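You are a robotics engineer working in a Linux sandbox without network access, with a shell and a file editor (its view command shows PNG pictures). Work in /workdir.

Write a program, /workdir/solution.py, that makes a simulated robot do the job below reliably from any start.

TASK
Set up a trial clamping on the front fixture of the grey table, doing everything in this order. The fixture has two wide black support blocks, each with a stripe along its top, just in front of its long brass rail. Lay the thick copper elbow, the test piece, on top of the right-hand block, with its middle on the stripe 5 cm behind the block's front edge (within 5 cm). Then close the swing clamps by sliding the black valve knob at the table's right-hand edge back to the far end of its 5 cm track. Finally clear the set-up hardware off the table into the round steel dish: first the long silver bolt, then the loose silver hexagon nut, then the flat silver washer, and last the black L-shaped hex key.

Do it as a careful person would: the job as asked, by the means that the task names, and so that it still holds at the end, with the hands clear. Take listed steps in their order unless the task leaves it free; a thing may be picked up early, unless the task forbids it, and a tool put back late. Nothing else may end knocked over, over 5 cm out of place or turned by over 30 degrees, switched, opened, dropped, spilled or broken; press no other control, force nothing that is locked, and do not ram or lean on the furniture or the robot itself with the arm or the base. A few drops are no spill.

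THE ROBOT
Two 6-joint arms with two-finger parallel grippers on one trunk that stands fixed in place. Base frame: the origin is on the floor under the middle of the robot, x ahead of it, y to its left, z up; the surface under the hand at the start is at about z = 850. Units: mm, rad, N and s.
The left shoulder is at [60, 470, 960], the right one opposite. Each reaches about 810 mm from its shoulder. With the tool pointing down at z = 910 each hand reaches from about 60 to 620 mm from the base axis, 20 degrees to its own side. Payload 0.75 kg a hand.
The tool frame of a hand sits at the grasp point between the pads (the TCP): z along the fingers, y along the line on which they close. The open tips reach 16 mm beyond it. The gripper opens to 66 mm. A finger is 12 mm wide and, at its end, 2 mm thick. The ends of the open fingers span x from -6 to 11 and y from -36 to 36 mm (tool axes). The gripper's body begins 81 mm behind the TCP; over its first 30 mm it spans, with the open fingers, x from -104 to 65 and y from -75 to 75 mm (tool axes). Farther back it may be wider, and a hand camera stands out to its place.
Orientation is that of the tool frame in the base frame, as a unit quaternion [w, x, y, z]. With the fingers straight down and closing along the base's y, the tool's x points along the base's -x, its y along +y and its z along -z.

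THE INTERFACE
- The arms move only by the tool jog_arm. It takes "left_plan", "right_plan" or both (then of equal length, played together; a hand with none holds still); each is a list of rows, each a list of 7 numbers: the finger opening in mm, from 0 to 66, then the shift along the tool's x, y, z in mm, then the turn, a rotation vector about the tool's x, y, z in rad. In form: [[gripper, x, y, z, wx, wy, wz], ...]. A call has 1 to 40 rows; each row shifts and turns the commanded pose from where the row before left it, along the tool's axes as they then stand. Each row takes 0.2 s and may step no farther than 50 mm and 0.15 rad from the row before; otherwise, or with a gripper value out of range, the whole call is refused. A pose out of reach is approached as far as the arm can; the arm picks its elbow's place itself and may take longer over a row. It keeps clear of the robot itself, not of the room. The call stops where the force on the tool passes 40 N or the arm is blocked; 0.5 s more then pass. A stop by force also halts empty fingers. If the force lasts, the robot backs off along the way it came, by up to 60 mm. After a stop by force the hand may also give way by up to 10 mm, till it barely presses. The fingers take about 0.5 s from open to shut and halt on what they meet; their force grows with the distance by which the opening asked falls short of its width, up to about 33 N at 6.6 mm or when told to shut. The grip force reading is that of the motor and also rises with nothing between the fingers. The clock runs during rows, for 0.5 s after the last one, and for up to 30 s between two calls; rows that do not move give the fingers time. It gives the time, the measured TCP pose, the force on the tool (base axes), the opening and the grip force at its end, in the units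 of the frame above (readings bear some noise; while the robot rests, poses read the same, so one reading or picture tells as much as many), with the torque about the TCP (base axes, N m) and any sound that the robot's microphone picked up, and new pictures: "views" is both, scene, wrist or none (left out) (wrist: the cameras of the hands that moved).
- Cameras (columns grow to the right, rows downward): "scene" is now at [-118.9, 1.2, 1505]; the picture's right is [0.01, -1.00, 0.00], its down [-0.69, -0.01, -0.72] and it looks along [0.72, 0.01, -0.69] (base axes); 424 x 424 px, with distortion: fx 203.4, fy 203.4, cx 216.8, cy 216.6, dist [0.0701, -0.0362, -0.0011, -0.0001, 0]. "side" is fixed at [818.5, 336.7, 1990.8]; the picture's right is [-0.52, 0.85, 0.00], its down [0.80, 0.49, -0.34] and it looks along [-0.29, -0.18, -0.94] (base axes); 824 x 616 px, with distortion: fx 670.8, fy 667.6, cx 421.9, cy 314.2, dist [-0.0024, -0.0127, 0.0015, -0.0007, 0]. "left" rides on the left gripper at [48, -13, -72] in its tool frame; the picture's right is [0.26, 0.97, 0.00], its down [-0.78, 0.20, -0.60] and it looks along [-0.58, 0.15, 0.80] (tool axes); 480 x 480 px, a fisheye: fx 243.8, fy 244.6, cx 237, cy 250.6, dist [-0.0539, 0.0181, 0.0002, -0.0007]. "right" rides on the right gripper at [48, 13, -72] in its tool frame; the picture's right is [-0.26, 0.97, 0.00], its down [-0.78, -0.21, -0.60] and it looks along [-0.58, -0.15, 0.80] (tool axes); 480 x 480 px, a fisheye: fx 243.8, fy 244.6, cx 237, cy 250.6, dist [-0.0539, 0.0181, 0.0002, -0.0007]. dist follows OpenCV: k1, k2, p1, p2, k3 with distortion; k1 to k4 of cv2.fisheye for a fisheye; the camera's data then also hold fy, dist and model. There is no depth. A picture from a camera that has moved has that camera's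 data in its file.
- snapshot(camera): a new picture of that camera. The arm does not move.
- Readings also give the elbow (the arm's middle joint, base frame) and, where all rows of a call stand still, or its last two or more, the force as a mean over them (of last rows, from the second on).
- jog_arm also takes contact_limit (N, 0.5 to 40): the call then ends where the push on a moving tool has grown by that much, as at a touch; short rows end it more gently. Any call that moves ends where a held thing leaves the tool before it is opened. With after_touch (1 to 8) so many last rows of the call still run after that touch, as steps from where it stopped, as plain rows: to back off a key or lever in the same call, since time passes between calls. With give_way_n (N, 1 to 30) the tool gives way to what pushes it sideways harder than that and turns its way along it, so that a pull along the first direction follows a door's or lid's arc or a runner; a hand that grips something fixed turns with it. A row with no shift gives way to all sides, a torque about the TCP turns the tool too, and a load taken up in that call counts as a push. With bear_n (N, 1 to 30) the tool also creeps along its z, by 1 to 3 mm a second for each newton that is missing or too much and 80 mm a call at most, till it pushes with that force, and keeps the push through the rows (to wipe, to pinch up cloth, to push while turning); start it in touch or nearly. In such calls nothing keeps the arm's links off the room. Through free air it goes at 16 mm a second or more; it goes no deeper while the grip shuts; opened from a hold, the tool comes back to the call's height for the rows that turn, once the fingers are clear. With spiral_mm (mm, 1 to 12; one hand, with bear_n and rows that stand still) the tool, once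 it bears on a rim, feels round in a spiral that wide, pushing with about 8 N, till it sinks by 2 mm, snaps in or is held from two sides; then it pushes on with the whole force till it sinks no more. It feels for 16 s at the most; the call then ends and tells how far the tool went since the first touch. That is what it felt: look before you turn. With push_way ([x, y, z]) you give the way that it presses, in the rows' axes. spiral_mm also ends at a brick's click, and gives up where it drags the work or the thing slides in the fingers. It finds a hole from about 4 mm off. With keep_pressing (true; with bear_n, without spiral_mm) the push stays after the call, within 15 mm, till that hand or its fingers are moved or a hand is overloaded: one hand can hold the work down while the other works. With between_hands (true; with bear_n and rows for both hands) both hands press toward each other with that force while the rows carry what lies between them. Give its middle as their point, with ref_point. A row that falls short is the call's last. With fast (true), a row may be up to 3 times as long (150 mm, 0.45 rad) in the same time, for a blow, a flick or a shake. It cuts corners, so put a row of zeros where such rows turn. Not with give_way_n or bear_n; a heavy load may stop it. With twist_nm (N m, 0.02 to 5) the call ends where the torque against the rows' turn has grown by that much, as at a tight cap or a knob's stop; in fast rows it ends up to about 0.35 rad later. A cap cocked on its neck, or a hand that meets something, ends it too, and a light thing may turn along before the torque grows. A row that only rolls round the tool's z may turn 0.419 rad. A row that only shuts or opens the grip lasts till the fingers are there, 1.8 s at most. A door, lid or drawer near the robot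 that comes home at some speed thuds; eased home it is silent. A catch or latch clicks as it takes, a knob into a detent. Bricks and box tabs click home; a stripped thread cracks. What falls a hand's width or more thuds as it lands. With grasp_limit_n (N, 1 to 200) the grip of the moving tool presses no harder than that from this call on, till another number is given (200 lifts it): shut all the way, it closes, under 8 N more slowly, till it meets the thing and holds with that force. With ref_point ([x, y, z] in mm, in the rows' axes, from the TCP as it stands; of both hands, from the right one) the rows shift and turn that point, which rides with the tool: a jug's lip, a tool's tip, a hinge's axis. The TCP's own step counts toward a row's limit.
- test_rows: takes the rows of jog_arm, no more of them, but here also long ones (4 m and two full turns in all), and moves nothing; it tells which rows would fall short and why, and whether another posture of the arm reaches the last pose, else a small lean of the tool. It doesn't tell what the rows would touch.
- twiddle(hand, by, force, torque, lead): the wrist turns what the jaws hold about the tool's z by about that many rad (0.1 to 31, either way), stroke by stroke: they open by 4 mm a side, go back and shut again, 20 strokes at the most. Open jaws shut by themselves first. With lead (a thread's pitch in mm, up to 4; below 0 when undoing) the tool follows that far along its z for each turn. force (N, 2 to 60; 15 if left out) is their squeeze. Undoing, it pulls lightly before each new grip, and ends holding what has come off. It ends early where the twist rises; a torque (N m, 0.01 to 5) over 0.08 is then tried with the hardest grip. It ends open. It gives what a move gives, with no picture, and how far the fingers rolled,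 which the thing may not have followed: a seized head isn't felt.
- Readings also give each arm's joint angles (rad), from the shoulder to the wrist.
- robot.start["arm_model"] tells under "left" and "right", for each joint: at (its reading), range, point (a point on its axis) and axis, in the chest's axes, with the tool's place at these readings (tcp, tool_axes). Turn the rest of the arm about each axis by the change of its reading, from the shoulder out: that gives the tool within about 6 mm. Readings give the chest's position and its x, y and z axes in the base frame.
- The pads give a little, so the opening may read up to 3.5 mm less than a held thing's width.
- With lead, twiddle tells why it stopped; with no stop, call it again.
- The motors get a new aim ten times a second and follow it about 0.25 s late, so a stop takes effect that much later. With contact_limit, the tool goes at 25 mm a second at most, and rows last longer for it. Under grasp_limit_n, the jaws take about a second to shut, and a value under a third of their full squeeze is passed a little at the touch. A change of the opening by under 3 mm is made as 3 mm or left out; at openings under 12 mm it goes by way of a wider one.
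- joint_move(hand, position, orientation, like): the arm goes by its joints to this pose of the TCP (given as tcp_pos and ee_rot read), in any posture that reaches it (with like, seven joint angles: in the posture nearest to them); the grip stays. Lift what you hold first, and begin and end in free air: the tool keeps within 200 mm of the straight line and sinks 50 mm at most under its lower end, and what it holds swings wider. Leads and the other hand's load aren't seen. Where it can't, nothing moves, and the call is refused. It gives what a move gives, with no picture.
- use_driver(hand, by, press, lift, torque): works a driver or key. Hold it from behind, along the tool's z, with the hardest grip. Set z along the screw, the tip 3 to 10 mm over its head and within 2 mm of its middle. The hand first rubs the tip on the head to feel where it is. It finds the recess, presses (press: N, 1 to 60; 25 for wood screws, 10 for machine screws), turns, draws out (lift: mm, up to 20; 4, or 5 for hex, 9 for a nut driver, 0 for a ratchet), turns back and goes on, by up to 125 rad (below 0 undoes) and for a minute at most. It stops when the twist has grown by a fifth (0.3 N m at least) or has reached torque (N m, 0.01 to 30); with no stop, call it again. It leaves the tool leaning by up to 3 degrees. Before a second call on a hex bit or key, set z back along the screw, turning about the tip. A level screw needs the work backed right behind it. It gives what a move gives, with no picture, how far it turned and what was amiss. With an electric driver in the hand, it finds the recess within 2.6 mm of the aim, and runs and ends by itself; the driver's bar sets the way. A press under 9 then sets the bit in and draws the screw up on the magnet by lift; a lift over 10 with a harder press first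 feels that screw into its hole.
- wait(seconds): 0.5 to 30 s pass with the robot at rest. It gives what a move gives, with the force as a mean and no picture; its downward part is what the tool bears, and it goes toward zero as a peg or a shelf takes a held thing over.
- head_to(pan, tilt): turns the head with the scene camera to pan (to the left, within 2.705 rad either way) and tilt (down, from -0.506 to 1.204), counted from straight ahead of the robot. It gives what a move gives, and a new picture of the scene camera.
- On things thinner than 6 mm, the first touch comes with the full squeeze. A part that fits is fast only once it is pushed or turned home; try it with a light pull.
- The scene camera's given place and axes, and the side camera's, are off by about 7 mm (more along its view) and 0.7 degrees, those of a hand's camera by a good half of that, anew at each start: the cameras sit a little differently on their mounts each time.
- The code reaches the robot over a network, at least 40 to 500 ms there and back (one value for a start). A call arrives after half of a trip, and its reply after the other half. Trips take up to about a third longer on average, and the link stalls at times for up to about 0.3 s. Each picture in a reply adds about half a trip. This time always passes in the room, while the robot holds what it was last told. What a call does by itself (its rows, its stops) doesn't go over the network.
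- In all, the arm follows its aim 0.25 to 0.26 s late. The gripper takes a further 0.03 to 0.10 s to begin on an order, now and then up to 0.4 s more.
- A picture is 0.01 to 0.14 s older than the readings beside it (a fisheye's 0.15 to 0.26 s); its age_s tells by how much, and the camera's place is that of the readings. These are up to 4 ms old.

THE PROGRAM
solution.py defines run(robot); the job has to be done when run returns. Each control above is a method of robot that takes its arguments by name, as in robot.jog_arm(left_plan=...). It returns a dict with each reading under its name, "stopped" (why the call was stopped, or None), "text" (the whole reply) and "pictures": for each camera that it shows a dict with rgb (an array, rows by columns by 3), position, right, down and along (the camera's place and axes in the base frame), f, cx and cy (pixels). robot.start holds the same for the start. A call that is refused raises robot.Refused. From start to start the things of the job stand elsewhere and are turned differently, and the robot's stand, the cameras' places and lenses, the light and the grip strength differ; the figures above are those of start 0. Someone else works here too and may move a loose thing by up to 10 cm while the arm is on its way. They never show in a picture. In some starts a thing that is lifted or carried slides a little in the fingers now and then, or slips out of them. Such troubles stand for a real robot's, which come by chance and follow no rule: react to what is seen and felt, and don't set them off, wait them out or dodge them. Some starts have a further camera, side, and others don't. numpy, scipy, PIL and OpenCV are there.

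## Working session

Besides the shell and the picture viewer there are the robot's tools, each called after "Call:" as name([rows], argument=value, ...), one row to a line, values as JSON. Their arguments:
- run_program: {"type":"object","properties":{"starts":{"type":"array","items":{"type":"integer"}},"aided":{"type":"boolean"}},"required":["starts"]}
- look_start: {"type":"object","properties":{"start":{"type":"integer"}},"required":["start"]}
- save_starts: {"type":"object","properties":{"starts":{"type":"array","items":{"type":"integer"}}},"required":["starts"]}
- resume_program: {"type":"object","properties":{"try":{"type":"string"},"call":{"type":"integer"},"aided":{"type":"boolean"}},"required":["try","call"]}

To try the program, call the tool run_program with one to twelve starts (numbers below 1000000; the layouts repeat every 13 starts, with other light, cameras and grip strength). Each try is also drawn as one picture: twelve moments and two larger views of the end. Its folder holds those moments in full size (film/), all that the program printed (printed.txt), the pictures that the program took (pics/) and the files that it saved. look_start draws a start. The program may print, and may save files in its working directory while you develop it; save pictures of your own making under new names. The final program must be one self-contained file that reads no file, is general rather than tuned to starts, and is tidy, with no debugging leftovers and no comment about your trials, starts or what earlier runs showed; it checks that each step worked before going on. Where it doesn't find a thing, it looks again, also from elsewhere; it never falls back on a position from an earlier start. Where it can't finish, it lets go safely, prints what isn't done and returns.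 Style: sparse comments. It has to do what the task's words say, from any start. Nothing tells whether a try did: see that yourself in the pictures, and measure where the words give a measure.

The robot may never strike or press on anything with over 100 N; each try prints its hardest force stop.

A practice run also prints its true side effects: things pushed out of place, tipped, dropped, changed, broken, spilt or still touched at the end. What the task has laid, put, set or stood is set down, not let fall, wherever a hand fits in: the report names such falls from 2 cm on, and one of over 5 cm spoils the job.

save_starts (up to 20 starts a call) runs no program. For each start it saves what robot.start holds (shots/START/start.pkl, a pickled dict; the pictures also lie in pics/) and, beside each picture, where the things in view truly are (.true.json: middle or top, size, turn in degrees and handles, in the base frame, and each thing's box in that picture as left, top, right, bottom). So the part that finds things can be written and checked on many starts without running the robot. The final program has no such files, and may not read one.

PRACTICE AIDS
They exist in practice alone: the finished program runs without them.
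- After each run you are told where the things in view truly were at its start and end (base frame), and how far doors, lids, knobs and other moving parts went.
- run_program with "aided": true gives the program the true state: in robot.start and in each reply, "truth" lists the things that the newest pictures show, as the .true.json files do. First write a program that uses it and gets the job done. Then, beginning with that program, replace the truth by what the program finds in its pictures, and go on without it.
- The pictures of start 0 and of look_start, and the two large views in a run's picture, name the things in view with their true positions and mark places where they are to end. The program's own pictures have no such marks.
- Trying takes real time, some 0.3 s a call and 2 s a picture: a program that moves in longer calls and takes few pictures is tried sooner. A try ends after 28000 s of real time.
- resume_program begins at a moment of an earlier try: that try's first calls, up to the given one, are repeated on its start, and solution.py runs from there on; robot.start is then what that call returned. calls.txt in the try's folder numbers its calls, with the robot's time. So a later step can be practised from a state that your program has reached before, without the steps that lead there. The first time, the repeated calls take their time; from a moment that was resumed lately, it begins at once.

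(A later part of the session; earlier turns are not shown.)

```bash
cd /workdir && cat src/p1_geom.py src/p2_view.py src/p3_map.py src/p4_table.py
```

```text
"""Trial clamping: lay the elbow on the block, close the clamps, clear the hardware into the dish.

All planning is done in the table's frame (mm): origin at the front right corner of its top,
x to the back, y to the left, z up. Hand pictures are aligned with a map of the table top that
is built during the run, which tells where the soft arms truly are.
"""
import itertools

import cv2
import numpy as np
from scipy.optimize import least_squares
from scipy.spatial.transform import Rotation

X, Y, Z = np.eye(3)
DOWN = np.diag([-1.0, 1.0, -1.0])


class Trouble(Exception):
    """A step that cannot be carried out."""


class Missing(Trouble):
    """A thing that shows nowhere."""


class Mishap(Trouble):
    """A miss or a bump, after which the step can be tried again."""


class Slip(Mishap):
    """The load has left the fingers."""


# ---------------------------------------------------------------- geometry

def rot(v):
    return Rotation.from_rotvec(v).as_matrix()


def rotvec(R):
    return Rotation.from_matrix(R).as_rotvec()


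def about(axis, angle):
    K, a = np.cross(np.eye(3), axis), np.asarray(angle, float)[..., None, None]
    return np.eye(3) + np.sin(a) * K + (1 - np.cos(a)) * (K @ K)


def rz(a):
    return about(Z, a)


def ry(a):
    return about(Y, a)


def frame(p=(0, 0, 0), R=np.eye(3)):
    T = np.zeros(np.broadcast_shapes(np.shape(p)[:-1], np.shape(R)[:-2]) + (4, 4))
    T[..., :3, :3], T[..., :3, 3], T[..., 3, 3] = R, p, 1
    return T


def apply(T, pts):
    return np.asarray(pts, float) @ np.swapaxes(T[..., :3, :3], -1, -2) + T[..., None, :3, 3]


def shifted(T, d):
    T = T.copy()
    T[..., :3, 3] += d
    return T


def blend(A, B, s):
    """Poses at the fractions s of the straight way from A to B."""
    s = np.asarray(s, float)[..., None]
    return frame(A[:3, 3] + s * (B[:3, 3] - A[:3, 3]), A[:3, :3] @ rot(s * rotvec(A[:3, :3].T @ B[:3, :3])))


def gap(A, B):
    return np.linalg.norm(A[:3, 3] - B[:3, 3]), np.linalg.norm(rotvec(A[:3, :3].T @ B[:3, :3]))


def line(A, B, step):
    """Poses on the straight way from A to B, without A."""
    far, turn = gap(A, B)
    n = int(max(far / step, turn / 0.1)) + 1
    return blend(A, B, np.arange(1, n + 1) / n)


def twist(A, B):
    """Shift and turn that lead from A to B."""
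    return np.concatenate([B[..., :3, 3] - A[:3, 3], rotvec(B[..., :3, :3] @ A[:3, :3].T)], -1)


def pointing(heading, lean):
    """Tool orientation with the fingers down, swung by lean towards the heading."""
    return rz(heading) @ ry(-np.asarray(lean)) @ DOWN


def corners(*spans):
    return np.array(list(itertools.product(*spans)), float)


def circle(r, z=0.0, n=24):
    a = np.arange(n) * 2 * np.pi / n
    return np.c_[r * np.cos(a), r * np.sin(a), np.full(n, z)]


# ---------------------------------------------------------------- pictures

# One finger in the tool frame, y counted outwards from its gripping face.
FINGER = np.array([[7.6, 0, 16], [-2.5, 0, 16], [7.6, 1.5, 16], [-2.5, 1.5, 16], [18, 6, -38], [19, 22, -38],
                   [-29, 8, -54], [-29, 28, -54], [27, 6, -50], [27, 26, -50], [27, 7, -58], [27, 27, -58],
                   [20, 9, -70], [20, 32, -70], [-29, 9, -70], [-29, 32, -70]], float)


def on_finger(pts, side, opening):
    return np.asarray(pts, float) * [1, side, 1] + [0, side * opening / 2, 0]


def blur(img, sigma):
    return cv2.GaussianBlur(img, (0, 0), sigma)


class Grid:
    """A level raster; rows run along x and columns along y."""

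    def __init__(self, x0, x1, y0, y1, res, z=0.0):
        self.origin, self.res, self.z = np.array([x0, y0], float), res, z
        x, y = np.meshgrid(np.arange(x0, x1, res), np.arange(y0, y1, res), indexing="ij")
        self.pts = np.dstack([x, y, np.full(x.shape, z)]).astype(np.float32)

    @classmethod
    def around(cls, xy, reach, res, z=0.0):
        return cls(xy[0] - reach, xy[0] + reach, xy[1] - reach, xy[1] + reach, res, z)


class View:
    """A picture together with the pose of its camera."""

    def __init__(self, pic, base):
        self.pic = pic
        u, _, v = np.linalg.svd(np.array([pic["right"], pic["down"], pic["along"]], float).T)
        self.pose = base @ frame(pic["position"], u @ v)
        self.rgb = np.asarray(pic["rgb"], np.float32)
        self.grey = np.log(self.rgb.mean(2) + 12)
        self.free = np.ones(self.grey.shape, np.uint8)
        self.sure = self.shows_dish = False

    @property
    def eye(self):
        return self.pose[:3, 3]

    def pixels(self, pts, pose=None):
        pose = self.pose if pose is None else pose
        x, y, z = np.moveaxis((pts - pose[:3, 3]) @ pose[:3, :3], -1, 0)
        pic, k = self.pic, self.pic["dist"]
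        if pic["model"] == "fisheye":
            r = np.hypot(x, y) + 1e-6
            a = np.arctan2(r, z)
            s = a * a
            scale = a * (1 + s * (k[0] + s * (k[1] + s * (k[2] + s * k[3])))) / r
            x, y, seen = x * scale, y * scale, a < 1.08
        else:
            z = np.maximum(z, np.hypot(x, y) / 1.6)
            x, y = x / z, y / z
            s = x * x + y * y
            scale, seen = 1 + s * (k[0] + s * (k[1] + s * k[4])), s < 2.0
            x, y = (x * scale + 2 * k[2] * x * y + k[3] * (s + 2 * x * x),
                    y * scale + 2 * k[3] * x * y + k[2] * (s + 2 * y * y))
        return np.stack([pic["f"] * x + pic["cx"], pic["fy"] * y + pic["cy"]], -1), seen

    def sample(self, img, pts, pose=None):
        uv = self.pixels(pts, pose)[0].astype(np.float32)
        return cv2.remap(img, uv[..., 0], uv[..., 1], cv2.INTER_LINEAR, borderMode=cv2.BORDER_REPLICATE)

    def flat(self, pts, img=None, free=None):
        """The picture at a raster of points, and which of them it shows."""
        uv, seen = self.pixels(pts)
        u, v = uv[..., 0].astype(np.float32), uv[..., 1].astype(np.float32)
        seen = seen & (cv2.remap(self.free if free is None else free, u, v, cv2.INTER_NEAREST) > 0)
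        return cv2.remap(self.grey if img is None else img, u, v, cv2.INTER_LINEAR), seen

    def cover(self, mask, pts, margin=3):
        """Blanks the outline of a convex body in mask."""
        s = np.linspace(0, 1, 7)[:, None, None, None]
        uv, seen = self.pixels((s * pts + (1 - s) * pts[:, None]).reshape(-1, 3))
        if seen.any():
            hull = cv2.convexHull(np.clip(uv, -500, 1500).astype(np.int32))
            cv2.fillConvexPoly(mask, hull, 0)
            cv2.polylines(mask, [hull], True, 0, 2 * margin)

    def hide_hand(self, tool, opening):
        for side in (-1, 1):
            for part in (FINGER[:8], FINGER[4:]):
                self.cover(self.free, apply(tool, on_finger(part, side, opening)), 4)
        self.free[int(0.88 * len(self.free)):] = 0

    def footprint(self, pts):
        """How many mm of a level surface one pixel covers at these points."""
        d = np.linalg.norm(pts - self.eye, axis=-1)
        return d / self.pic["f"] * np.sqrt(d / np.maximum(self.eye[2] - pts[..., 2], 1))


# ---------------------------------------------------------------- map of the table top

SCREW_HEADS = corners((53, 203), 85 + 210 * np.arange(6), (0.5,))


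def screws_in_sight(view, free, heads, reach):
    """Those of the top's screw heads that show as bright discs near their places, and the ways to them."""
    found, sights = [], []
    for head in heads:
        grid = Grid.around(head, reach + 10, 0.5, head[2])
        img, seen = view.flat(grid.pts, None, free)
        if view.footprint(head) > 2.5 or not seen.any():
            continue
        offsets = np.round(circle(17, n=12)[:, :2]).astype(int)
        ground = np.where(seen, blur(img, 2), 9)
        score = np.where(seen, blur(img, 5), 0) - np.max([np.roll(ground, d, (0, 1)) for d in offsets], 0)
        score[np.linalg.norm(grid.pts - head, axis=-1) > reach] = 0
        if score.max() > 0.07:
            near = np.linalg.norm(grid.pts - grid.pts[score == score.max()][0], axis=-1) < 8
            w = np.clip(img[near] - np.median(img[~near]) - 0.3 * score.max(), 0, 0.4 * score.max())
            found.append(head)
            sights.append((w @ grid.pts[near] / (w.sum() + 1e-9) - view.eye) @ view.pose[:3, :3])
    return found, sights


def glide(rays, ways):
    """How far the points where the rays meet the table move along these level ways as the camera shifts and turns."""
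    ways = np.c_[ways, -np.sum(ways * rays[:, :2], 1) / rays[:, 2]]
    return np.c_[ways, np.cross(rays, ways)]


class TableMap:
    """The stains of the table top at three scales, merged from the views so far."""

    SCALES = (6.0, 3.0, 1.5)
    AREA = (0, 312, 0, 1215)

    def __init__(self):
        self.grids = [Grid(*self.AREA, res) for res in self.SCALES]
        self.total = [np.zeros(g.pts.shape[:2], np.float32) for g in self.grids]
        self.weight = [np.zeros(g.pts.shape[:2], np.float32) for g in self.grids]

    @staticmethod
    def pattern(view, pts, res, free):
        """Band-passed top view with even contrast, and how far each cell can be trusted."""
        size = view.footprint(pts)
        img, seen = view.flat(pts, blur(view.grey, float(np.clip(0.4 * res / size.min(), 0.4, 6))), free)
        steep = view.eye[2] / np.linalg.norm(pts - view.eye, axis=-1)
        on_top = (pts[..., 0] > 8) & (pts[..., 1] > 8) & (pts[..., 0] < 303) & (pts[..., 1] < 1205)
        mask = (seen & on_top & (steep > 0.35)).astype(np.float32)

        def mean(a, sigma):
            return blur(a * mask, sigma) / (blur(mask, sigma) + 1e-4)

        band = mean(img, 0.9) - mean(img, 3.5)
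        band /= np.sqrt(mean(band * band, 4) + 0.012 ** 2)
        inner = np.clip(2.5 * blur(mask, 2) - 1.5, 0, 1) * mask
        return band * mask, (inner / (1 + (size / res) ** 2)).astype(np.float32)

    def add(self, view, free):
        for g, total, weight in zip(self.grids, self.total, self.weight):
            band, trust = self.pattern(view, g.pts, g.res, free)
            total += band * trust ** 2
            weight += trust ** 2

    def reference(self, level, view):
        g = self.grids[level]
        middle = view.eye[1] + view.eye[2] * view.pose[1, 2]
        reach = 1.9 * view.eye[2] + 40
        cols = slice(*np.clip((np.array([middle - reach, middle + reach]) / g.res).astype(int), 0, None))
        weight = self.weight[level][:, cols]
        return g.pts[:, cols], self.total[level][:, cols] / (weight + 1e-6), np.sqrt(np.minimum(weight, 1))

    def slide(self, view, free, reach):
        """Moves the camera level with the table to where its picture fits best."""
        res = self.SCALES[0]
        pts, ref, known = self.reference(0, view)
        n = int(reach / res) + 1
        x0, y0 = pts[0, 0, :2] - n * res
        wide = Grid(x0, x0 + (len(pts) + 2 * n - 0.5) * res, y0, y0 + (pts.shape[1] + 2 * n - 0.5) * res, res)
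        band, trust = self.pattern(view, wide.pts, res, free)
        fit = cv2.matchTemplate(band * trust, ref * known, cv2.TM_CCORR)
        view.pose[:2, 3] -= (np.array(np.unravel_index(fit.argmax(), fit.shape)) - n) * res

    def align(self, view, mask_for, spread):
        """Corrects the view's pose, whose covariance is spread; returns the fit and its information."""
        start, prior = view.pose.copy(), np.linalg.inv(spread)
        self.slide(view, mask_for(view), 10 + 3 * np.sqrt(np.trace(spread[:2, :2]) + 4e4 * np.trace(spread[3:, 3:])))
        match, info = 0.0, None
        for level, res in enumerate(self.SCALES):
            pts, ref, known = self.reference(level, view)
            free = mask_for(view)
            heads, sights = screws_in_sight(view, free, SCREW_HEADS if level else (), 6 * res)
            for _ in range(12):
                band, trust = self.pattern(view, pts, res, free)
                use = trust * known > 0.01
                if use.sum() < 60:
                    return 0.0, None
                w, a, b, rays = (trust * known)[use], band[use], ref[use], pts[use] - view.eye
                if level < 2:
                    match = np.sum(w * a * b) / np.sqrt(np.sum(w * a * a) * np.sum(w * b * b))
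                w = w / (1 + (a - b) ** 2) / 12
                slope, ref_slope = (np.dstack(np.gradient(img, res))[use] for img in (band, ref))
                J, K = glide(rays, (slope + ref_slope) / 2), glide(rays, ref_slope)
                info, pull = J.T @ (J * w[:, None]), K.T @ (w * (a - b))
                for head, sight in zip(heads, sights):
                    ray = view.pose[:3, :3] @ sight
                    ray *= (head[2] - view.eye[2]) / ray[2]
                    off, J = (head - view.eye - ray)[:2], glide(np.array([ray, ray]), np.eye(2))
                    w = 3 / (1 + off @ off / res ** 4)
                    info, pull = info + w * J.T @ J, pull + w * J.T @ off
                step = np.linalg.solve(info + prior, pull - prior @ twist(start, view.pose))
                view.pose = frame(view.eye + step[:3], rot(step[3:]) @ view.pose[:3, :3])
                if np.linalg.norm(step * [1, 1, 1, 200, 200, 200]) < 0.06 * res or view.eye[2] < 30:
                    break
        return match, info


# ---------------------------------------------------------------- the table and its fixture

TABLE_HEIGHT, PLATE_HEIGHT, BLOCK_HEIGHT = 850.0, 12.0, 90.0
BLOCK = np.array([[406, 577], [503, 628], [0, 90]], float)
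KNOB_FACE = np.array([290.0, 56.5, 38.0])  # where the fingertips push
KNOB_TRAVEL = 50.0
PAD_FRONT = 485.0  # the closing clamp comes down behind this x

FIXED = [corners(*box) for box in (
    ((257, 400), (13, 99), (0, 13)), ((270, 400), (16, 97), (0, 21)),  # valve
    ((278, 355), (100, 160), (0, 15)), ((258, 355), (160, 232), (0, 15)), ((285, 355), (232, 262), (0, 24)),  # hoses
    ((311, 340), (255, 985), (0, 24)),  # guide rail
    ((355, 625), (235, 1000), (0, 12)),  # base plate
    ((385, 577), (300, 420), (0, 90)), ((400, 577), (420, 503), (0, 72)),  # manifold and its hose
    BLOCK, ((400, 485), (628, 735), (0, 90)), ((393, 577), (812, 920), (0, 90)),
    ((582, 700), (235, 1215), (0, 150)),  # brass rail and clamps
    ((254, 312), (885, 1020), (0, 108)),  # warning sign
    ((280, 700), (1000, 1215), (0, 108)), ((420, 700), (-200, 235), (0, 150)))]


def edge(a, b, light, dark, n):
    """Points along an edge, each with the ways to its light and to its dark side."""
    return np.stack(np.broadcast_arrays(np.linspace(a, b, n), light, dark), 1)


def contrast(view, img, edges, poses, width):
    """For each pose of a body, how clearly the picture shows its edges (-1 to 1)."""
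    light, dark = (view.flat(apply(poses, edges[:, 0] + width * edges[:, k]), img) for k in (1, 2))
    return (np.tanh((light[0] - dark[0]) / 0.25) * (light[1] & dark[1])).mean(-1)


def level_poses(xs, ys, yaws):
    c = corners(xs, ys, yaws)
    return frame(c * [1, 1, 0], rz(c[:, 2]))


TABLE_EDGES = np.concatenate([
    edge((0, 30, 0), (0, 1150, 0), X, -Z, 14),
    edge((312, 270, 0), (312, 860, 0), -X, Z, 10),
    edge((380, 235, 0), (600, 235, 0), -Y, Y, 8),
    edge((257, 25, 0), (257, 90, 0), -X, X, 4),
    edge((265, 99, 10), (390, 99, 10), Y, -Y, 4),
    edge((406, 515, 90), (406, 615, 90), X, -Z, 6),
    edge((403, 629, 30), (403, 629, 80), Y, -Y, 4),
    edge((393, 822, 90), (393, 910, 90), X, -Z, 4),
    edge((256, 895, 0), (256, 1010, 0), -X, X, 4)])


BLOCK_EDGES = np.concatenate([
    edge((406, 510, 90), (406, 620, 90), X, -Z, 16),
    edge((412, 503, 90), (540, 503, 90), Y, -Y, 10),
    edge((410, 552.5, 90), (520, 552.5, 90), Y, -Y, 10),
    edge((410, 577.5, 90), (520, 577.5, 90), -Y, Y, 10)])
KNOB_EDGES = np.concatenate([edge((292.5, 36, 50), (292.5, 77, 50), X, -Z, 10),
                             edge((293.5, 36, 14), (293.5, 77, 14), -X, Z, 10)])


def find_block(view):
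    """How far the block seems shifted from where the view expects it, and the fit."""
    best = np.zeros(3)
    for step, n, width in ((2.0, 10, 3.0), (0.5, 6, 1.0)):
        shifts = best + step * corners(*[np.arange(-n, n + 1)] * 3)
        fit = contrast(view, blur(view.grey, 0.8), BLOCK_EDGES, frame(shifts), width)
        i = np.argmax(fit - np.sum(shifts ** 2, 1) / 8000)
        best = shifts[i]
    return best, fit[i]


def find_knob(view):
    """How far the knob stands from the near end of its track, and the fit."""
    travel = np.arange(-12, KNOB_TRAVEL + 14, 0.5)
    fit = contrast(view, view.grey, KNOB_EDGES, frame(travel[:, None] * X), 2.0)
    return travel[fit > 0.95 * fit.max() - 0.01].mean(), fit.max()


def find_table(view):
    """The table's pose in the frame of the view (origin at the height of its top), and the fit."""
    img, middle = blur(view.grey, 1.0), frame((-300, -500, 0))
    poses = level_poses(np.arange(420, 800, 12), np.arange(-500, 950, 12), (0,))
    found = []
    for yaw in np.arange(-0.4, 0.41, 0.04):
        turned = poses @ frame(R=rz(yaw)) @ middle
        fit = contrast(view, img, TABLE_EDGES, turned, 11)
        found.append((fit.max(), turned[fit.argmax()]))
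    pose = max(found, key=lambda f: f[0])[1]
    steps = np.arange(-14, 15, 2)
    near = pose @ np.linalg.inv(middle) @ level_poses(steps, steps, np.arange(-0.04, 0.041, 0.005)) @ middle
    fit = contrast(view, view.grey, TABLE_EDGES, near, 5)
    return near[fit.argmax()], fit.max()


def settle_on_screws(view):
    """Corrects a far view's pose with the bright screw heads of the top; returns how many fit."""
    spots = blur(view.grey, 0.6) - blur(view.grey, 2.0)
    middle, steps = np.array([130, 500, 0]), np.arange(-24, 25, 2.5)
    poses = level_poses(steps, steps, np.arange(-0.028, 0.03, 0.008))
    trials = np.concatenate([apply(poses, (SCREW_HEADS - middle) * scale) + middle
                             for scale in np.arange(0.96, 1.041, 0.01)])
    glint, seen = view.flat(trials, spots)
    guesses = trials[(np.clip(glint, -0.03, 0.08) * seen).sum(1).argmax()]
    patch = Grid.around((0, 0), 7, 0.5).pts
    heads, seen_at = [], []
    for head, guess in zip(SCREW_HEADS, guesses):
        img, seen = view.flat(patch + guess, spots)
        if seen.all() and img.max() > 0.025:
            w = np.maximum(img - img.max() / 2, 0)
            heads.append(head)
            seen_at.append(view.pixels(guess + np.tensordot(w, patch, 2) / w.sum())[0])
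    if len(heads) < 4:
        return 0
    start, heads = view.pose, np.array(heads)
    spread = np.array([7, 7, 7, 0.012, 0.012, 0.012, 20, 20, 0.02])

    def moved(p):
        p = p * spread
        return frame((p[6], p[7], 0), rz(p[8])) @ start @ frame(p[:3], rot(p[3:6]))

    def misfit(p, tolerance):
        off = (view.pixels(heads, moved(p))[0] - seen_at).ravel() / 0.25
        return np.r_[off / np.sqrt(1 + (off / tolerance) ** 2), p]

    best = np.zeros(9)
    for tolerance in (30, 6, 2.5):
        best = least_squares(misfit, best, args=(tolerance,)).x
    view.pose = moved(best)
    return int((np.linalg.norm(view.pixels(heads)[0] - seen_at, axis=1) < 0.8).sum())
```

```bash
cd /workdir && cat src/p5_things.py src/p6_arm.py
```

```text
# ---------------------------------------------------------------- the loose things

def rod(a, b, r):
    """Hull points of a level cylinder."""
    a, b = np.array(a, float), np.array(b, float)
    ring = circle(r, n=12)[:, :2] @ [np.cross(Z, b - a) / np.linalg.norm(b - a), Z]
    return np.r_[a + ring, b + ring]


def sprinkle(pts):
    """Points some 8 mm apart around the foot of a convex part, and its middle."""
    hull = cv2.convexHull(pts[:, :2].astype(np.float32))[:, 0]
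    ring = np.r_[hull, hull[:1]]
    run = np.r_[0, np.cumsum(np.linalg.norm(np.diff(ring, axis=0), axis=1))]
    s = np.linspace(0, run[-1], int(run[-1] / 8) + 1, endpoint=False)
    outer = np.c_[np.interp(s, run, ring[:, 0]), np.interp(s, run, ring[:, 1]), np.zeros(len(s))]
    return np.r_[outer, [outer.mean(0)]]


def brightness(view):
    return view.grey


def gleam(view):
    """Brightness with the highlights spread out, for a shiny thing on a glaring patch of the table."""
    return view.grey - 0.3 * np.log(265 - blur(view.rgb.mean(2), 0.4))


def tints(view):
    """How far red exceeds blue and green in each pixel, beyond the picture's cast."""
    r, g, b = np.moveaxis(np.log(blur(view.rgb, 0.7) + 12), -1, 0)
    return r - b - np.median(r - b), r - g - np.median(r - g)


def coppery(view):
    warm, red = tints(view)
    tint = np.minimum(np.minimum(warm, 2.6 * red), 5 * (warm - red) + 0.1)
    glare = np.clip((blur(view.rgb[..., 0], 0.7) - 235) / 15, 0, 1) * np.clip(5 * warm - 0.1, 0, 0.35)
    patchy = 2 * np.clip(tint, glare, 0.35)
    return cv2.morphologyEx(patchy, cv2.MORPH_CLOSE, cv2.getStructuringElement(cv2.MORPH_ELLIPSE, (9, 9)))


def reddish(view):
    warm, red = tints(view)
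    return np.clip(np.minimum(red - 0.35, 2 * (1.25 * red - warm)), 0, 0.3) * 2


class Kind:
    """How a thing looks (convex parts with their shade, painted in order) and how it is gripped.

    A grip is x, y, heading of the hand, its greatest lean and a cost, in the thing's own frame.
    """

    def __init__(self, name, parts, level, period, res, enough, grips=(), width=0, channel=brightness, flips=(1,),
                 solid=None):
        self.name, self.parts, self.level, self.period = name, parts, level, period
        self.res, self.enough, self.channel, self.flips = res, enough, channel, flips
        self.grips, self.width = np.array(grips, float), width
        self.solid = solid or [p for p, shade in parts if shade]
        body = np.concatenate(self.solid)
        self.radius, self.height = np.hypot(*body.T[:2]).max(), body[:, 2].max()
        self.foot = np.concatenate([sprinkle(p) for p in self.solid])


BEND = rod((7, -7, 12.5), (7.5, -6.5, 12.5), 11)
ELBOW = Kind("copper elbow",
             [(rod((11.5, 8, 12.5), (11.5, 24, 12.5), 12.5), 1), (rod((-8, -11.5, 12.5), (-24, -11.5, 12.5), 12.5), 1),
              (np.r_[rod((11.5, 8, 12.5), (11.5, 2, 12.5), 11), BEND], 1),
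              (np.r_[rod((-8, -11.5, 12.5), (-2, -11.5, 12.5), 11), BEND], 1)],
             level=12.5, period=2 * np.pi, res=2.0, enough=0.48, width=25, channel=coppery,
             grips=[(11.5, 17, -np.pi / 2, 0.8, 0), (-17, -11.5, 0, 0.8, 0),
                    (11.5, 17, np.pi / 2, 0.5, 0), (-17, -11.5, np.pi, 0.5, 0)])
BOLT = Kind("bolt", [(rod((-22, 0, 8.5), (29, 0, 8.5), 3.7), 1), (corners((-29, -22), (-5.5, 5.5), (16.5,)), 1)],
            level=8.5, period=2 * np.pi, res=1.5, enough=0.6, width=10,
            grips=[(x, 0, a, lean, ((x + 3) / 14) ** 2) for x in (-3, 6, 15) for a, lean in ((0, 0.4), (np.pi, 0.6))],
            solid=[rod((-22, 0, 8.5), (29, 0, 8.5), 5), corners((-29, -22), (-10, 10), (17,))])
NUT = Kind("nut", [(circle(9.3, 8, 6), 1), (circle(4.2, 8), 0)],
           level=8, period=np.pi / 3, res=1.0, enough=0.7, width=17, channel=gleam,
           grips=[(0, 0, i * np.pi / 15, 0.5, (0, 1.5, 3, 3, 1.5)[i % 5]) for i in range(30)])
WASHER = Kind("washer", [(circle(12, 2.5), 1), (circle(6.3, 2.5), 0)],
              level=2.5, period=0, res=1.0, enough=0.62, width=24, channel=gleam,
              grips=[(0, 0, a, 0.3, 0) for a in np.arange(16) * np.pi / 8])
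KEY = Kind("hex key", [(rod((-48, -15, 2.7), (40, -15, 2.7), 2.9), -1), (rod((39, -15, 2.7), (45, -9, 2.7), 2.9), -1),
                       (rod((45, -10, 2.7), (45, 18, 2.7), 2.9), -1)],
           level=2.7, period=2 * np.pi, res=1.75, enough=0.6, width=6, flips=(1, -1),
           grips=[(x, -15, a, 0.5, ((x - 10) / 14) ** 2) for x in (10, -4, 24, -18) for a in (0, np.pi)])
PEN = Kind("marker pen", [(rod((-67, 0, 9), (-20, 0, 9), 9), 1), (rod((59, 0, 9), (67, 0, 9), 8), 1)],
           level=9, period=2 * np.pi, res=2.5, enough=0.4, channel=reddish, solid=[rod((-69, 0, 9), (69, 0, 9), 11)])
WANTED = (ELBOW, WASHER, NUT, BOLT, KEY)


class Sighting:
    def __init__(self, kind, xy, yaw, flip, score=0.0, blur_mm=9.0, floor=0.0):
        self.kind, self.xy, self.yaw, self.flip = kind, np.array(xy, float), yaw, flip
        self.score, self.blur_mm, self.floor = score, blur_mm, floor
        self.pose = frame(np.r_[self.xy, floor], rz(yaw))
        self.foot = kind.foot * [1, flip, 1]

    def near(self, other):
        far, turn = gap(self.pose, other.pose)
        return far < 8 and turn < 0.35 and self.flip == other.flip

    def parts(self, pose=None):
        """Its convex parts, filled down to where it lies."""
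        parts = [p * [1, self.flip, 1] for p in self.kind.solid]
        return [apply(self.pose if pose is None else pose, np.r_[p, p * [1, 1, 0]]) for p in parts]


def slopes(view, kind, grid, free):
    """Top view's gradient with its length levelled off, so that faint edges count too."""
    size = view.footprint(grid.pts).min()
    img, seen = view.flat(grid.pts, blur(kind.channel(view), max(0.4 * grid.res / size, 0.3)), free)
    g = np.dstack(np.gradient(blur(img, 0.6 * kind.res / grid.res), grid.res))
    seen = cv2.erode(seen.astype(np.uint8), np.ones((3, 3))) * (grid.pts[..., :2].min(-1) > -kind.level)
    return (g * (seen / np.sqrt((g * g).sum(-1) + 0.05 ** 2))[..., None]).astype(np.float32)


def outline(kind, yaw, flip, res, slant):
    """Gradient of the thing's painted top view, as seen from a direction with this slant."""
    n = int((kind.radius + 0.6 * kind.height * np.linalg.norm(slant)) / res) + 3
    img = np.zeros((4 * (2 * n + 1),) * 2, np.float32)
    for pts, shade in kind.parts:
        pts = (pts * [1, flip, 1]) @ rz(yaw).T
        xy = ((pts[:, :2] + (pts[:, 2:] - kind.level) * slant) / res + n) * 4 + 1.5
        cv2.fillConvexPoly(img, cv2.convexHull(np.round(xy[:, ::-1] * 8).astype(np.int32)), shade, shift=3)
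    g = np.dstack(np.gradient(cv2.resize(img, (2 * n + 1,) * 2, interpolation=cv2.INTER_AREA)))
    return (g / np.linalg.norm(g, axis=-1).sum()).astype(np.float32)


def match(view, kind, grid, free, turns):
    """Best score at each cell of the grid, and the turn (yaw, flip) that gives it."""
    field, ray = slopes(view, kind, grid, free), grid.pts.mean((0, 1)) - view.eye
    best, which = np.full(field.shape[:2], -1, np.float32), np.zeros(field.shape[:2], int)
    for i, (yaw, flip) in enumerate(turns):
        kernel = outline(kind, yaw, flip, grid.res, -ray[:2] / ray[2])
        score = sum(cv2.filter2D(field[..., k], -1, kernel[..., k], borderType=cv2.BORDER_CONSTANT) for k in (0, 1))
        which[score > best] = i
        best = np.maximum(best, score)
    return best, which


def refine(view, seen, free):
    """The best fit close to an earlier sighting."""
    kind = seen.kind
    grid = Grid.around(seen.xy, kind.radius + kind.height + 12, min(kind.res / 2, 0.8), kind.level + seen.floor)
    n = {ELBOW: 12, NUT: 3, WASHER: 0}.get(kind, 6)
    yaws = seen.yaw + np.arange(-n, n + 1) / kind.radius * (1.5 if kind is ELBOW else 0.8)
    turns = [(yaw, seen.flip) for yaw in (np.r_[yaws, yaws + np.pi] if kind is BOLT else yaws)]
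    score, which = match(view, kind, grid, free, turns)
    score[np.linalg.norm(grid.pts[..., :2] - seen.xy, axis=-1) > 10] = -1
    at = np.unravel_index(score.argmax(), score.shape)
    return Sighting(kind, grid.pts[at][:2], *turns[which[at]], float(score[at]),
                    float(view.footprint(grid.pts[at])), seen.floor)


EDGE_LINE = 6.0  # the table's bright edge looks like a rod


def spot(view, kind, area, free, floor=0.0):
    """The likeliest place of a thing within an area (x0, x1, y0, y1), if there is any."""
    grid = Grid(*area, kind.res, kind.level + floor)
    n = max(int(kind.period * kind.radius / 4), 1)
    turns = [(kind.period * i / n, flip) for i in range(n) for flip in kind.flips]
    score, which = match(view, kind, grid, free, turns)
    score[grid.pts[..., :2].min(-1) < EDGE_LINE] = -1
    found = []
    while len(found) < 3 and score.max() > 0.6 * kind.enough:
        at = np.unravel_index(score.argmax(), score.shape)
        xy = grid.pts[at][:2]
        found.append(refine(view, Sighting(kind, xy, *turns[which[at]], floor=floor), free))
        score[np.linalg.norm(grid.pts[..., :2] - xy, axis=-1) < 0.6 * kind.radius + 6] = -1
    return max((s for s in found if s.xy.min() > EDGE_LINE), key=lambda s: s.score, default=None)


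DISH_RIM, DISH_HEIGHT, DISH_FLOOR, FLOOR_HEIGHT = 74.5, 42.0, 63.0, 12.0


def find_dish(view, area):
    """Middle of the dish by the circles of its rim and its floor, and the fit."""
    rings = np.r_[circle(DISH_RIM, DISH_HEIGHT, 36), circle(DISH_FLOOR, FLOOR_HEIGHT, 36)]
    out = np.r_[circle(1, 0, 36), circle(1, 0, 36)]
    along = np.cross(Z, out)
    for res in (4.0, 1.0):
        places = Grid(*area, res).pts.reshape(-1, 1, 3)
        width = max(0.7 * res, 1.5, 0.6 * view.footprint(places[len(places) // 2, 0]))
        img = blur(view.grey, float(np.clip(0.4 * width / view.footprint(places).min(), 0.4, 3)))

        def step(way):
            (a, seen_a), (b, seen_b) = (view.flat(places + rings + s * width * way, img) for s in (-1, 1))
            return np.tanh(abs(a - b) / 0.15) * (seen_a & seen_b)

        fit = (step(out) - step(along)).mean(1)
        x, y = places[fit.argmax(), 0, :2]
        area = (x - 6, x + 6, y - 6, y + 6)
    return np.array([x, y], float), float(fit.max())


def brass_on_floor(view, dish, grid):
    """Which cells of a grid on the dish's floor show brass, and which the view shows at all."""
    pts = grid.pts + np.r_[dish, 0].astype(np.float32)
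    r, g, b = np.moveaxis(np.log(view.rgb + 12), -1, 0)
    yellow, seen = view.flat(pts, blur((r + g) / 2 - b, 0.6))
    at_rim = pts + (view.eye - pts) * (DISH_HEIGHT - grid.z) / (view.eye[2] - grid.z)
    seen &= np.linalg.norm(at_rim[..., :2] - dish, axis=-1) < DISH_RIM - 2
    seen &= np.linalg.norm(grid.pts[..., :2], axis=-1) < DISH_FLOOR - 3
    if not seen.any():
        return seen, seen
    yellow = yellow - cv2.medianBlur(np.clip(100 + 200 * yellow, 0, 255).astype(np.uint8), 21) / 200 + 0.5
    return yellow > max(0.07, 0.3 * yellow[seen].max()), seen


# ---------------------------------------------------------------- the arms

UPPER_ARM, FOREARM, HAND = np.array([60.0, 0, 300]), 300.0, 200.0
EASY = np.array([[-2.0, -1.3, 0.85, -1.5, 0.55, -2.2], [2.0, 1.0, 2.6, 1.5, 1.85, 2.2]])
LIMIT = np.array([[-2.6, -1.7, 0.42, -2.7, 0.25, -2.95], [2.6, 1.19, 2.95, 2.7, 2.12, 2.95]])
FINGER_EDGES = np.concatenate([edge((7.6, 1.7, 16), (14.2, 13.8, -14), Y, -Y, 10)[1:],
                               edge((-2.2, 0, 16), (-12.5, 2.8, -14), -X, X, 10)[1:],
                               edge((6, 0.3, 16), (-1, 0.3, 16), Z, -Z, 5)])


def forward(q):
    """Tool pose in the shoulder's frame for six joint angles."""
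    q = np.moveaxis(q, -1, 0)
    upper = rz(q[0]) @ ry(q[1])
    fore = upper @ ry(q[2])
    tool = fore @ rz(q[3]) @ ry(q[4]) @ rz(q[5])
    return frame(upper @ UPPER_ARM + FOREARM * fore[..., 2] + HAND * tool[..., 2], tool)


def inverse(T):
    x, y, z = np.moveaxis(T[..., :3, 3] - HAND * T[..., :3, 2], -1, 0)
    upper, crank = np.linalg.norm(UPPER_ARM), np.arctan2(UPPER_ARM[0], UPPER_ARM[2])
    bend = np.arccos(np.clip((x * x + y * y + z * z - upper ** 2 - FOREARM ** 2) / (2 * upper * FOREARM), -1, 1))
    waist = np.arctan2(y, x)
    rise = np.arctan2(np.hypot(x, y), z) - np.arctan2(FOREARM * np.sin(bend), upper + FOREARM * np.cos(bend))
    M = np.swapaxes(rz(waist) @ ry(rise + bend), -1, -2) @ T[..., :3, :3]
    return np.stack([waist, rise - crank, bend + crank, np.arctan2(M[..., 1, 2], M[..., 0, 2]),
                     np.arccos(np.clip(M[..., 2, 2], -1, 1)), np.arctan2(M[..., 2, 1], -M[..., 2, 0])], -1)


def play(q):
    """How far the joints rest from their aim after turning up, and after turning down."""
    T = forward(q)
    out = np.linalg.norm((T[:3, 3] - HAND * T[:3, 2])[:2]) / 400 - 1
    return np.array([[-3, 3.4 + 8.8 * out, -3.7, -3.5, -6.6, -4], [2.6, 38 + 34 * out, 16.8, 3.5, 6.6, 4]]) / 1000


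class Load:
    """A thing in the fingers, with its pose in the tool's frame."""

    def __init__(self, thing, held):
        self.thing, self.held, self.foot = thing, held, apply(held, thing.foot)


class Arm:
    """One arm. A Kalman filter tracks the errors of its six joint readings and of its stand."""

    def __init__(self, robot, name):
        self.robot, self.name, self.side = robot, name, 1 if name == "left" else -1
        self.shoulder = np.array([60.0, 470 * self.side, 960])
        self.rest = frame((135, 650 * self.side, 1130), pointing(1.2 * self.side, 0))
        self.base = np.eye(4)
        self.error = np.zeros(10)
        self.spread = np.diag([0.03] * 6 + [18, 18, 4, 0.015]) ** 2
        self.grip, self.load, self.parked = 66.0, None, False
        self.take(robot.start)
        self.aim, self.q_seen = self.q - play(self.q).mean(0), self.q
        self.mount = np.linalg.inv(self.reading) @ View(robot.start["pictures"][name], np.eye(4)).pose
        self.mount_shift, self.finger_views = np.zeros(3), []

    def take(self, reply):
        w, x, y, z = reply[self.name + "_ee_rot"]
        self.reading = frame(reply[self.name + "_tcp_pos"], Rotation.from_quat([x, y, z, w]).as_matrix())
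        self.q = inverse(shifted(self.reading, -self.shoulder))
        self.opening, self.reply = reply[self.name + "_opening"], reply

    def stand(self, error):
        return self.base @ frame(self.shoulder + error[..., 6:9], rz(error[..., 9]))

    def pose_at(self, q, error=None):
        error = self.error if error is None else error
        return self.stand(error) @ forward(q + error[..., :6])

    @property
    def pose(self):
        return self.pose_at(self.q)

    @property
    def place(self):
        return self.stand(self.error)[:3, 3]

    def joints(self, poses):
        return inverse(np.linalg.inv(self.stand(self.error)) @ poses) - self.error[:6]

    def strain(self, poses):
        """Zero for easy poses, rising steeply near a joint's limit and infinite beyond it."""
        over = np.maximum((self.joints(poses)[..., None, :] - EASY) / (LIMIT - EASY), 0).max(-2)
        return np.where(over.max(-1) > 1, np.inf, (over ** 2 + 3 * np.minimum(over, 1) ** 6).sum(-1))

    def camera(self, error=None):
        return self.pose_at(self.q, error) @ shifted(self.mount, self.mount_shift)

    def sensitivity(self):
        return twist(self.camera(), self.camera(self.error + 1e-4 * np.eye(10))).T / 1e-4

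    def camera_spread(self):
        """Covariance of the camera's pose, grown with the way since the last picture."""
        way = np.abs(self.q - self.q_seen)
        drift = 0.008 ** 2 * (way + 0.3 * way[:3].sum() + 0.03)
        self.spread, self.q_seen = self.spread + np.diag(np.r_[drift, 0.2, 0.2, 0.2, 0]), self.q
        H = self.sensitivity()
        return H @ self.spread @ H.T

    def correct(self, camera, info):
        noise = np.linalg.inv(info + 1e-6 * np.eye(6)) + np.diag([0.3] * 3 + [0.001] * 3) ** 2
        before = self.error
        for _ in range(3):
            H = self.sensitivity()
            gain = self.spread @ H.T @ np.linalg.inv(H @ self.spread @ H.T + noise)
            self.error = before + gain @ (twist(self.camera(), camera) + H @ (self.error - before))
        self.spread = self.spread - gain @ H @ self.spread

    def view(self):
        """The hand camera's latest picture; the first ones also show where it sits to the fingers."""
        view = View(self.reply["pictures"][self.name], np.eye(4))
        if len(self.finger_views) < 5 and self.load is None and self.opening > 20:
            self.finger_views.append((View(view.pic, np.linalg.inv(self.reading)), self.opening))
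            self.find_fingers()
        view.pose = self.camera()
        view.hide_hand(self.pose, self.opening)
        if self.load is not None:
            for part in self.load.thing.parts(self.pose @ self.load.held):
                view.cover(view.free, part, 10)
        return view

    def find_fingers(self):
        best = np.zeros(3)
        for step, n, width in ((1.3, 11, 1.2), (0.3, 6, 0.6)):
            shifts = best + step * corners(*[np.arange(-n, n + 1)] * 3)
            fit = -np.sum(shifts ** 2, 1) / 1500
            for (view, opening), side in itertools.product(self.finger_views, (-1, 1)):
                edges = FINGER_EDGES * [1, side, 1]
                edges[:, 0, 1] += side * opening / 2
                fit = fit + contrast(view, view.grey, edges, frame(-shifts), width)
            best = shifts[fit.argmax()]
        self.mount_shift = best

    def jog(self, rows, picture=False):
        for i in range(0, len(rows), 40):
            views = "wrist" if picture and i + 40 >= len(rows) else "none"
            self.take(self.robot.jog_arm(**{self.name + "_plan": rows[i:i + 40]}, views=views))
            if self.reply["stopped"]:
                self.aim = self.q - np.clip(0, *play(self.q))
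                break
        if self.load is not None and (self.opening < 1.0 or "left the tool" in (self.reply["stopped"] or "")):
            self.load = None
            raise Slip("it slipped out of the fingers")
        return not self.reply["stopped"]

    def still(self, n):
        return [[float(self.grip)] + [0.0] * 6] * n

    def follow(self, path, picture=False, pressing=False):
        """Runs through true poses, aiming past the joints' play; tells whether it ran to the end."""
        lag, last, aimed, rows = self.q - self.aim, self.q, forward(self.aim), []
        for q in self.joints(np.array(path)):
            up, down = play(q)
            lag = np.where(q - last > 3e-4, up, np.where(q - last < -3e-4, down, np.clip(lag, up, down)))
            for pose in line(aimed, forward(q - lag), 45):
                step = np.linalg.inv(aimed) @ pose
                rows.append([float(v) for v in (self.grip, *step[:3, 3], *rotvec(step[:3, :3]))])
                aimed = pose
            last = q
        self.aim, self.parked = last - lag, False
        done = self.jog(rows + self.still(2 if picture else 1), picture)
        if done and not pressing:
            self.aim = self.q - lag
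        return done

    def move(self, goal, step=12, picture=False):
        """Goes straight to the goal; the joints' friction alone can stop a stretched arm on the way."""
        for _ in range(4):
            before = self.pose
            if self.follow(line(before, goal, step), picture):
                return
            if gap(before, self.pose)[0] < 1:
                break
        raise Mishap("the %s arm was stopped" % self.name)

    def steer(self, goal):
        """Moves to the goal and corrects by the readings."""
        for _ in range(3):
            self.move(goal)
            off = (self.pose - goal)[:3, 3]
            if np.linalg.norm(off[:2]) < 1.3 and abs(off[2]) < 8 and gap(self.pose, goal)[1] < 0.02:
                break

    def feel(self, pose, way, beyond, step=3.0):
        """Edges along the way to the pose and beyond; tells how far past it the hand was held up, if it was."""
        def reached():
            return (self.pose - pose)[:3, 3] @ way

        asked, lost = reached(), []
        for stage in np.r_[np.arange(-12, asked + 3, -7)[::-1], np.arange(-6, beyond + 0.1, step)]:
            before = reached()
            if stage < before + step / 2:
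                continue
            free = self.follow(line(self.pose, shifted(pose, stage * way), 4), pressing=True)
            short = stage - asked - (reached() - before)
            lost = lost + [short] if short > step / 4 else []
            asked = stage if free else reached()
            behind = min(sum(lost), stage - reached() + 1) / step
            if behind > 1.5 and reached() > -7 or behind > 3.7 and len(lost) > 2:
                self.follow([self.pose])
                return reached()
        return None

    def set_fingers(self, opening):
        self.grip = opening
        for _ in range(3):
            if self.jog(self.still(3)):
                break

    def park(self):
        """Goes by the joints to the arm's own side, clear of the table and of the head's view."""
        x, y, z, w = Rotation.from_matrix(self.rest[:3, :3]).as_quat()
        rest = inverse(shifted(self.rest, -self.shoulder))
        try:
            self.take(self.robot.joint_move(hand=self.name, position=self.rest[:3, 3].tolist(),
                                            orientation=[float(v) for v in (w, x, y, z)]))
            self.aim = rest
        except self.robot.Refused:
            if not any(self.follow(self.pose_at(np.linspace(self.q, rest, 28)[1:])) for _ in range(4)):
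                raise Mishap("the %s arm was stopped" % self.name)
        self.parked = True

    def links(self):
        """Rough hulls of the arm."""
        q, stand = self.q + self.error[:6], self.stand(self.error)
        tool = self.pose
        knots = [stand[:3, 3] - 100 * Z, stand[:3, 3], apply(stand, [rz(q[0]) @ ry(q[1]) @ UPPER_ARM])[0],
                 tool[:3, 3] - HAND * tool[:3, 2]]
        cube = corners(*[(-50, 50)] * 3)
        return [np.r_[a + cube, b + cube] for a, b in zip(knots, knots[1:])] + [
            apply(tool, np.r_[corners((-104, 70), (-75, 75), (-200, -70)), corners((-10, 10), (-40, 40), (20,))])]
```

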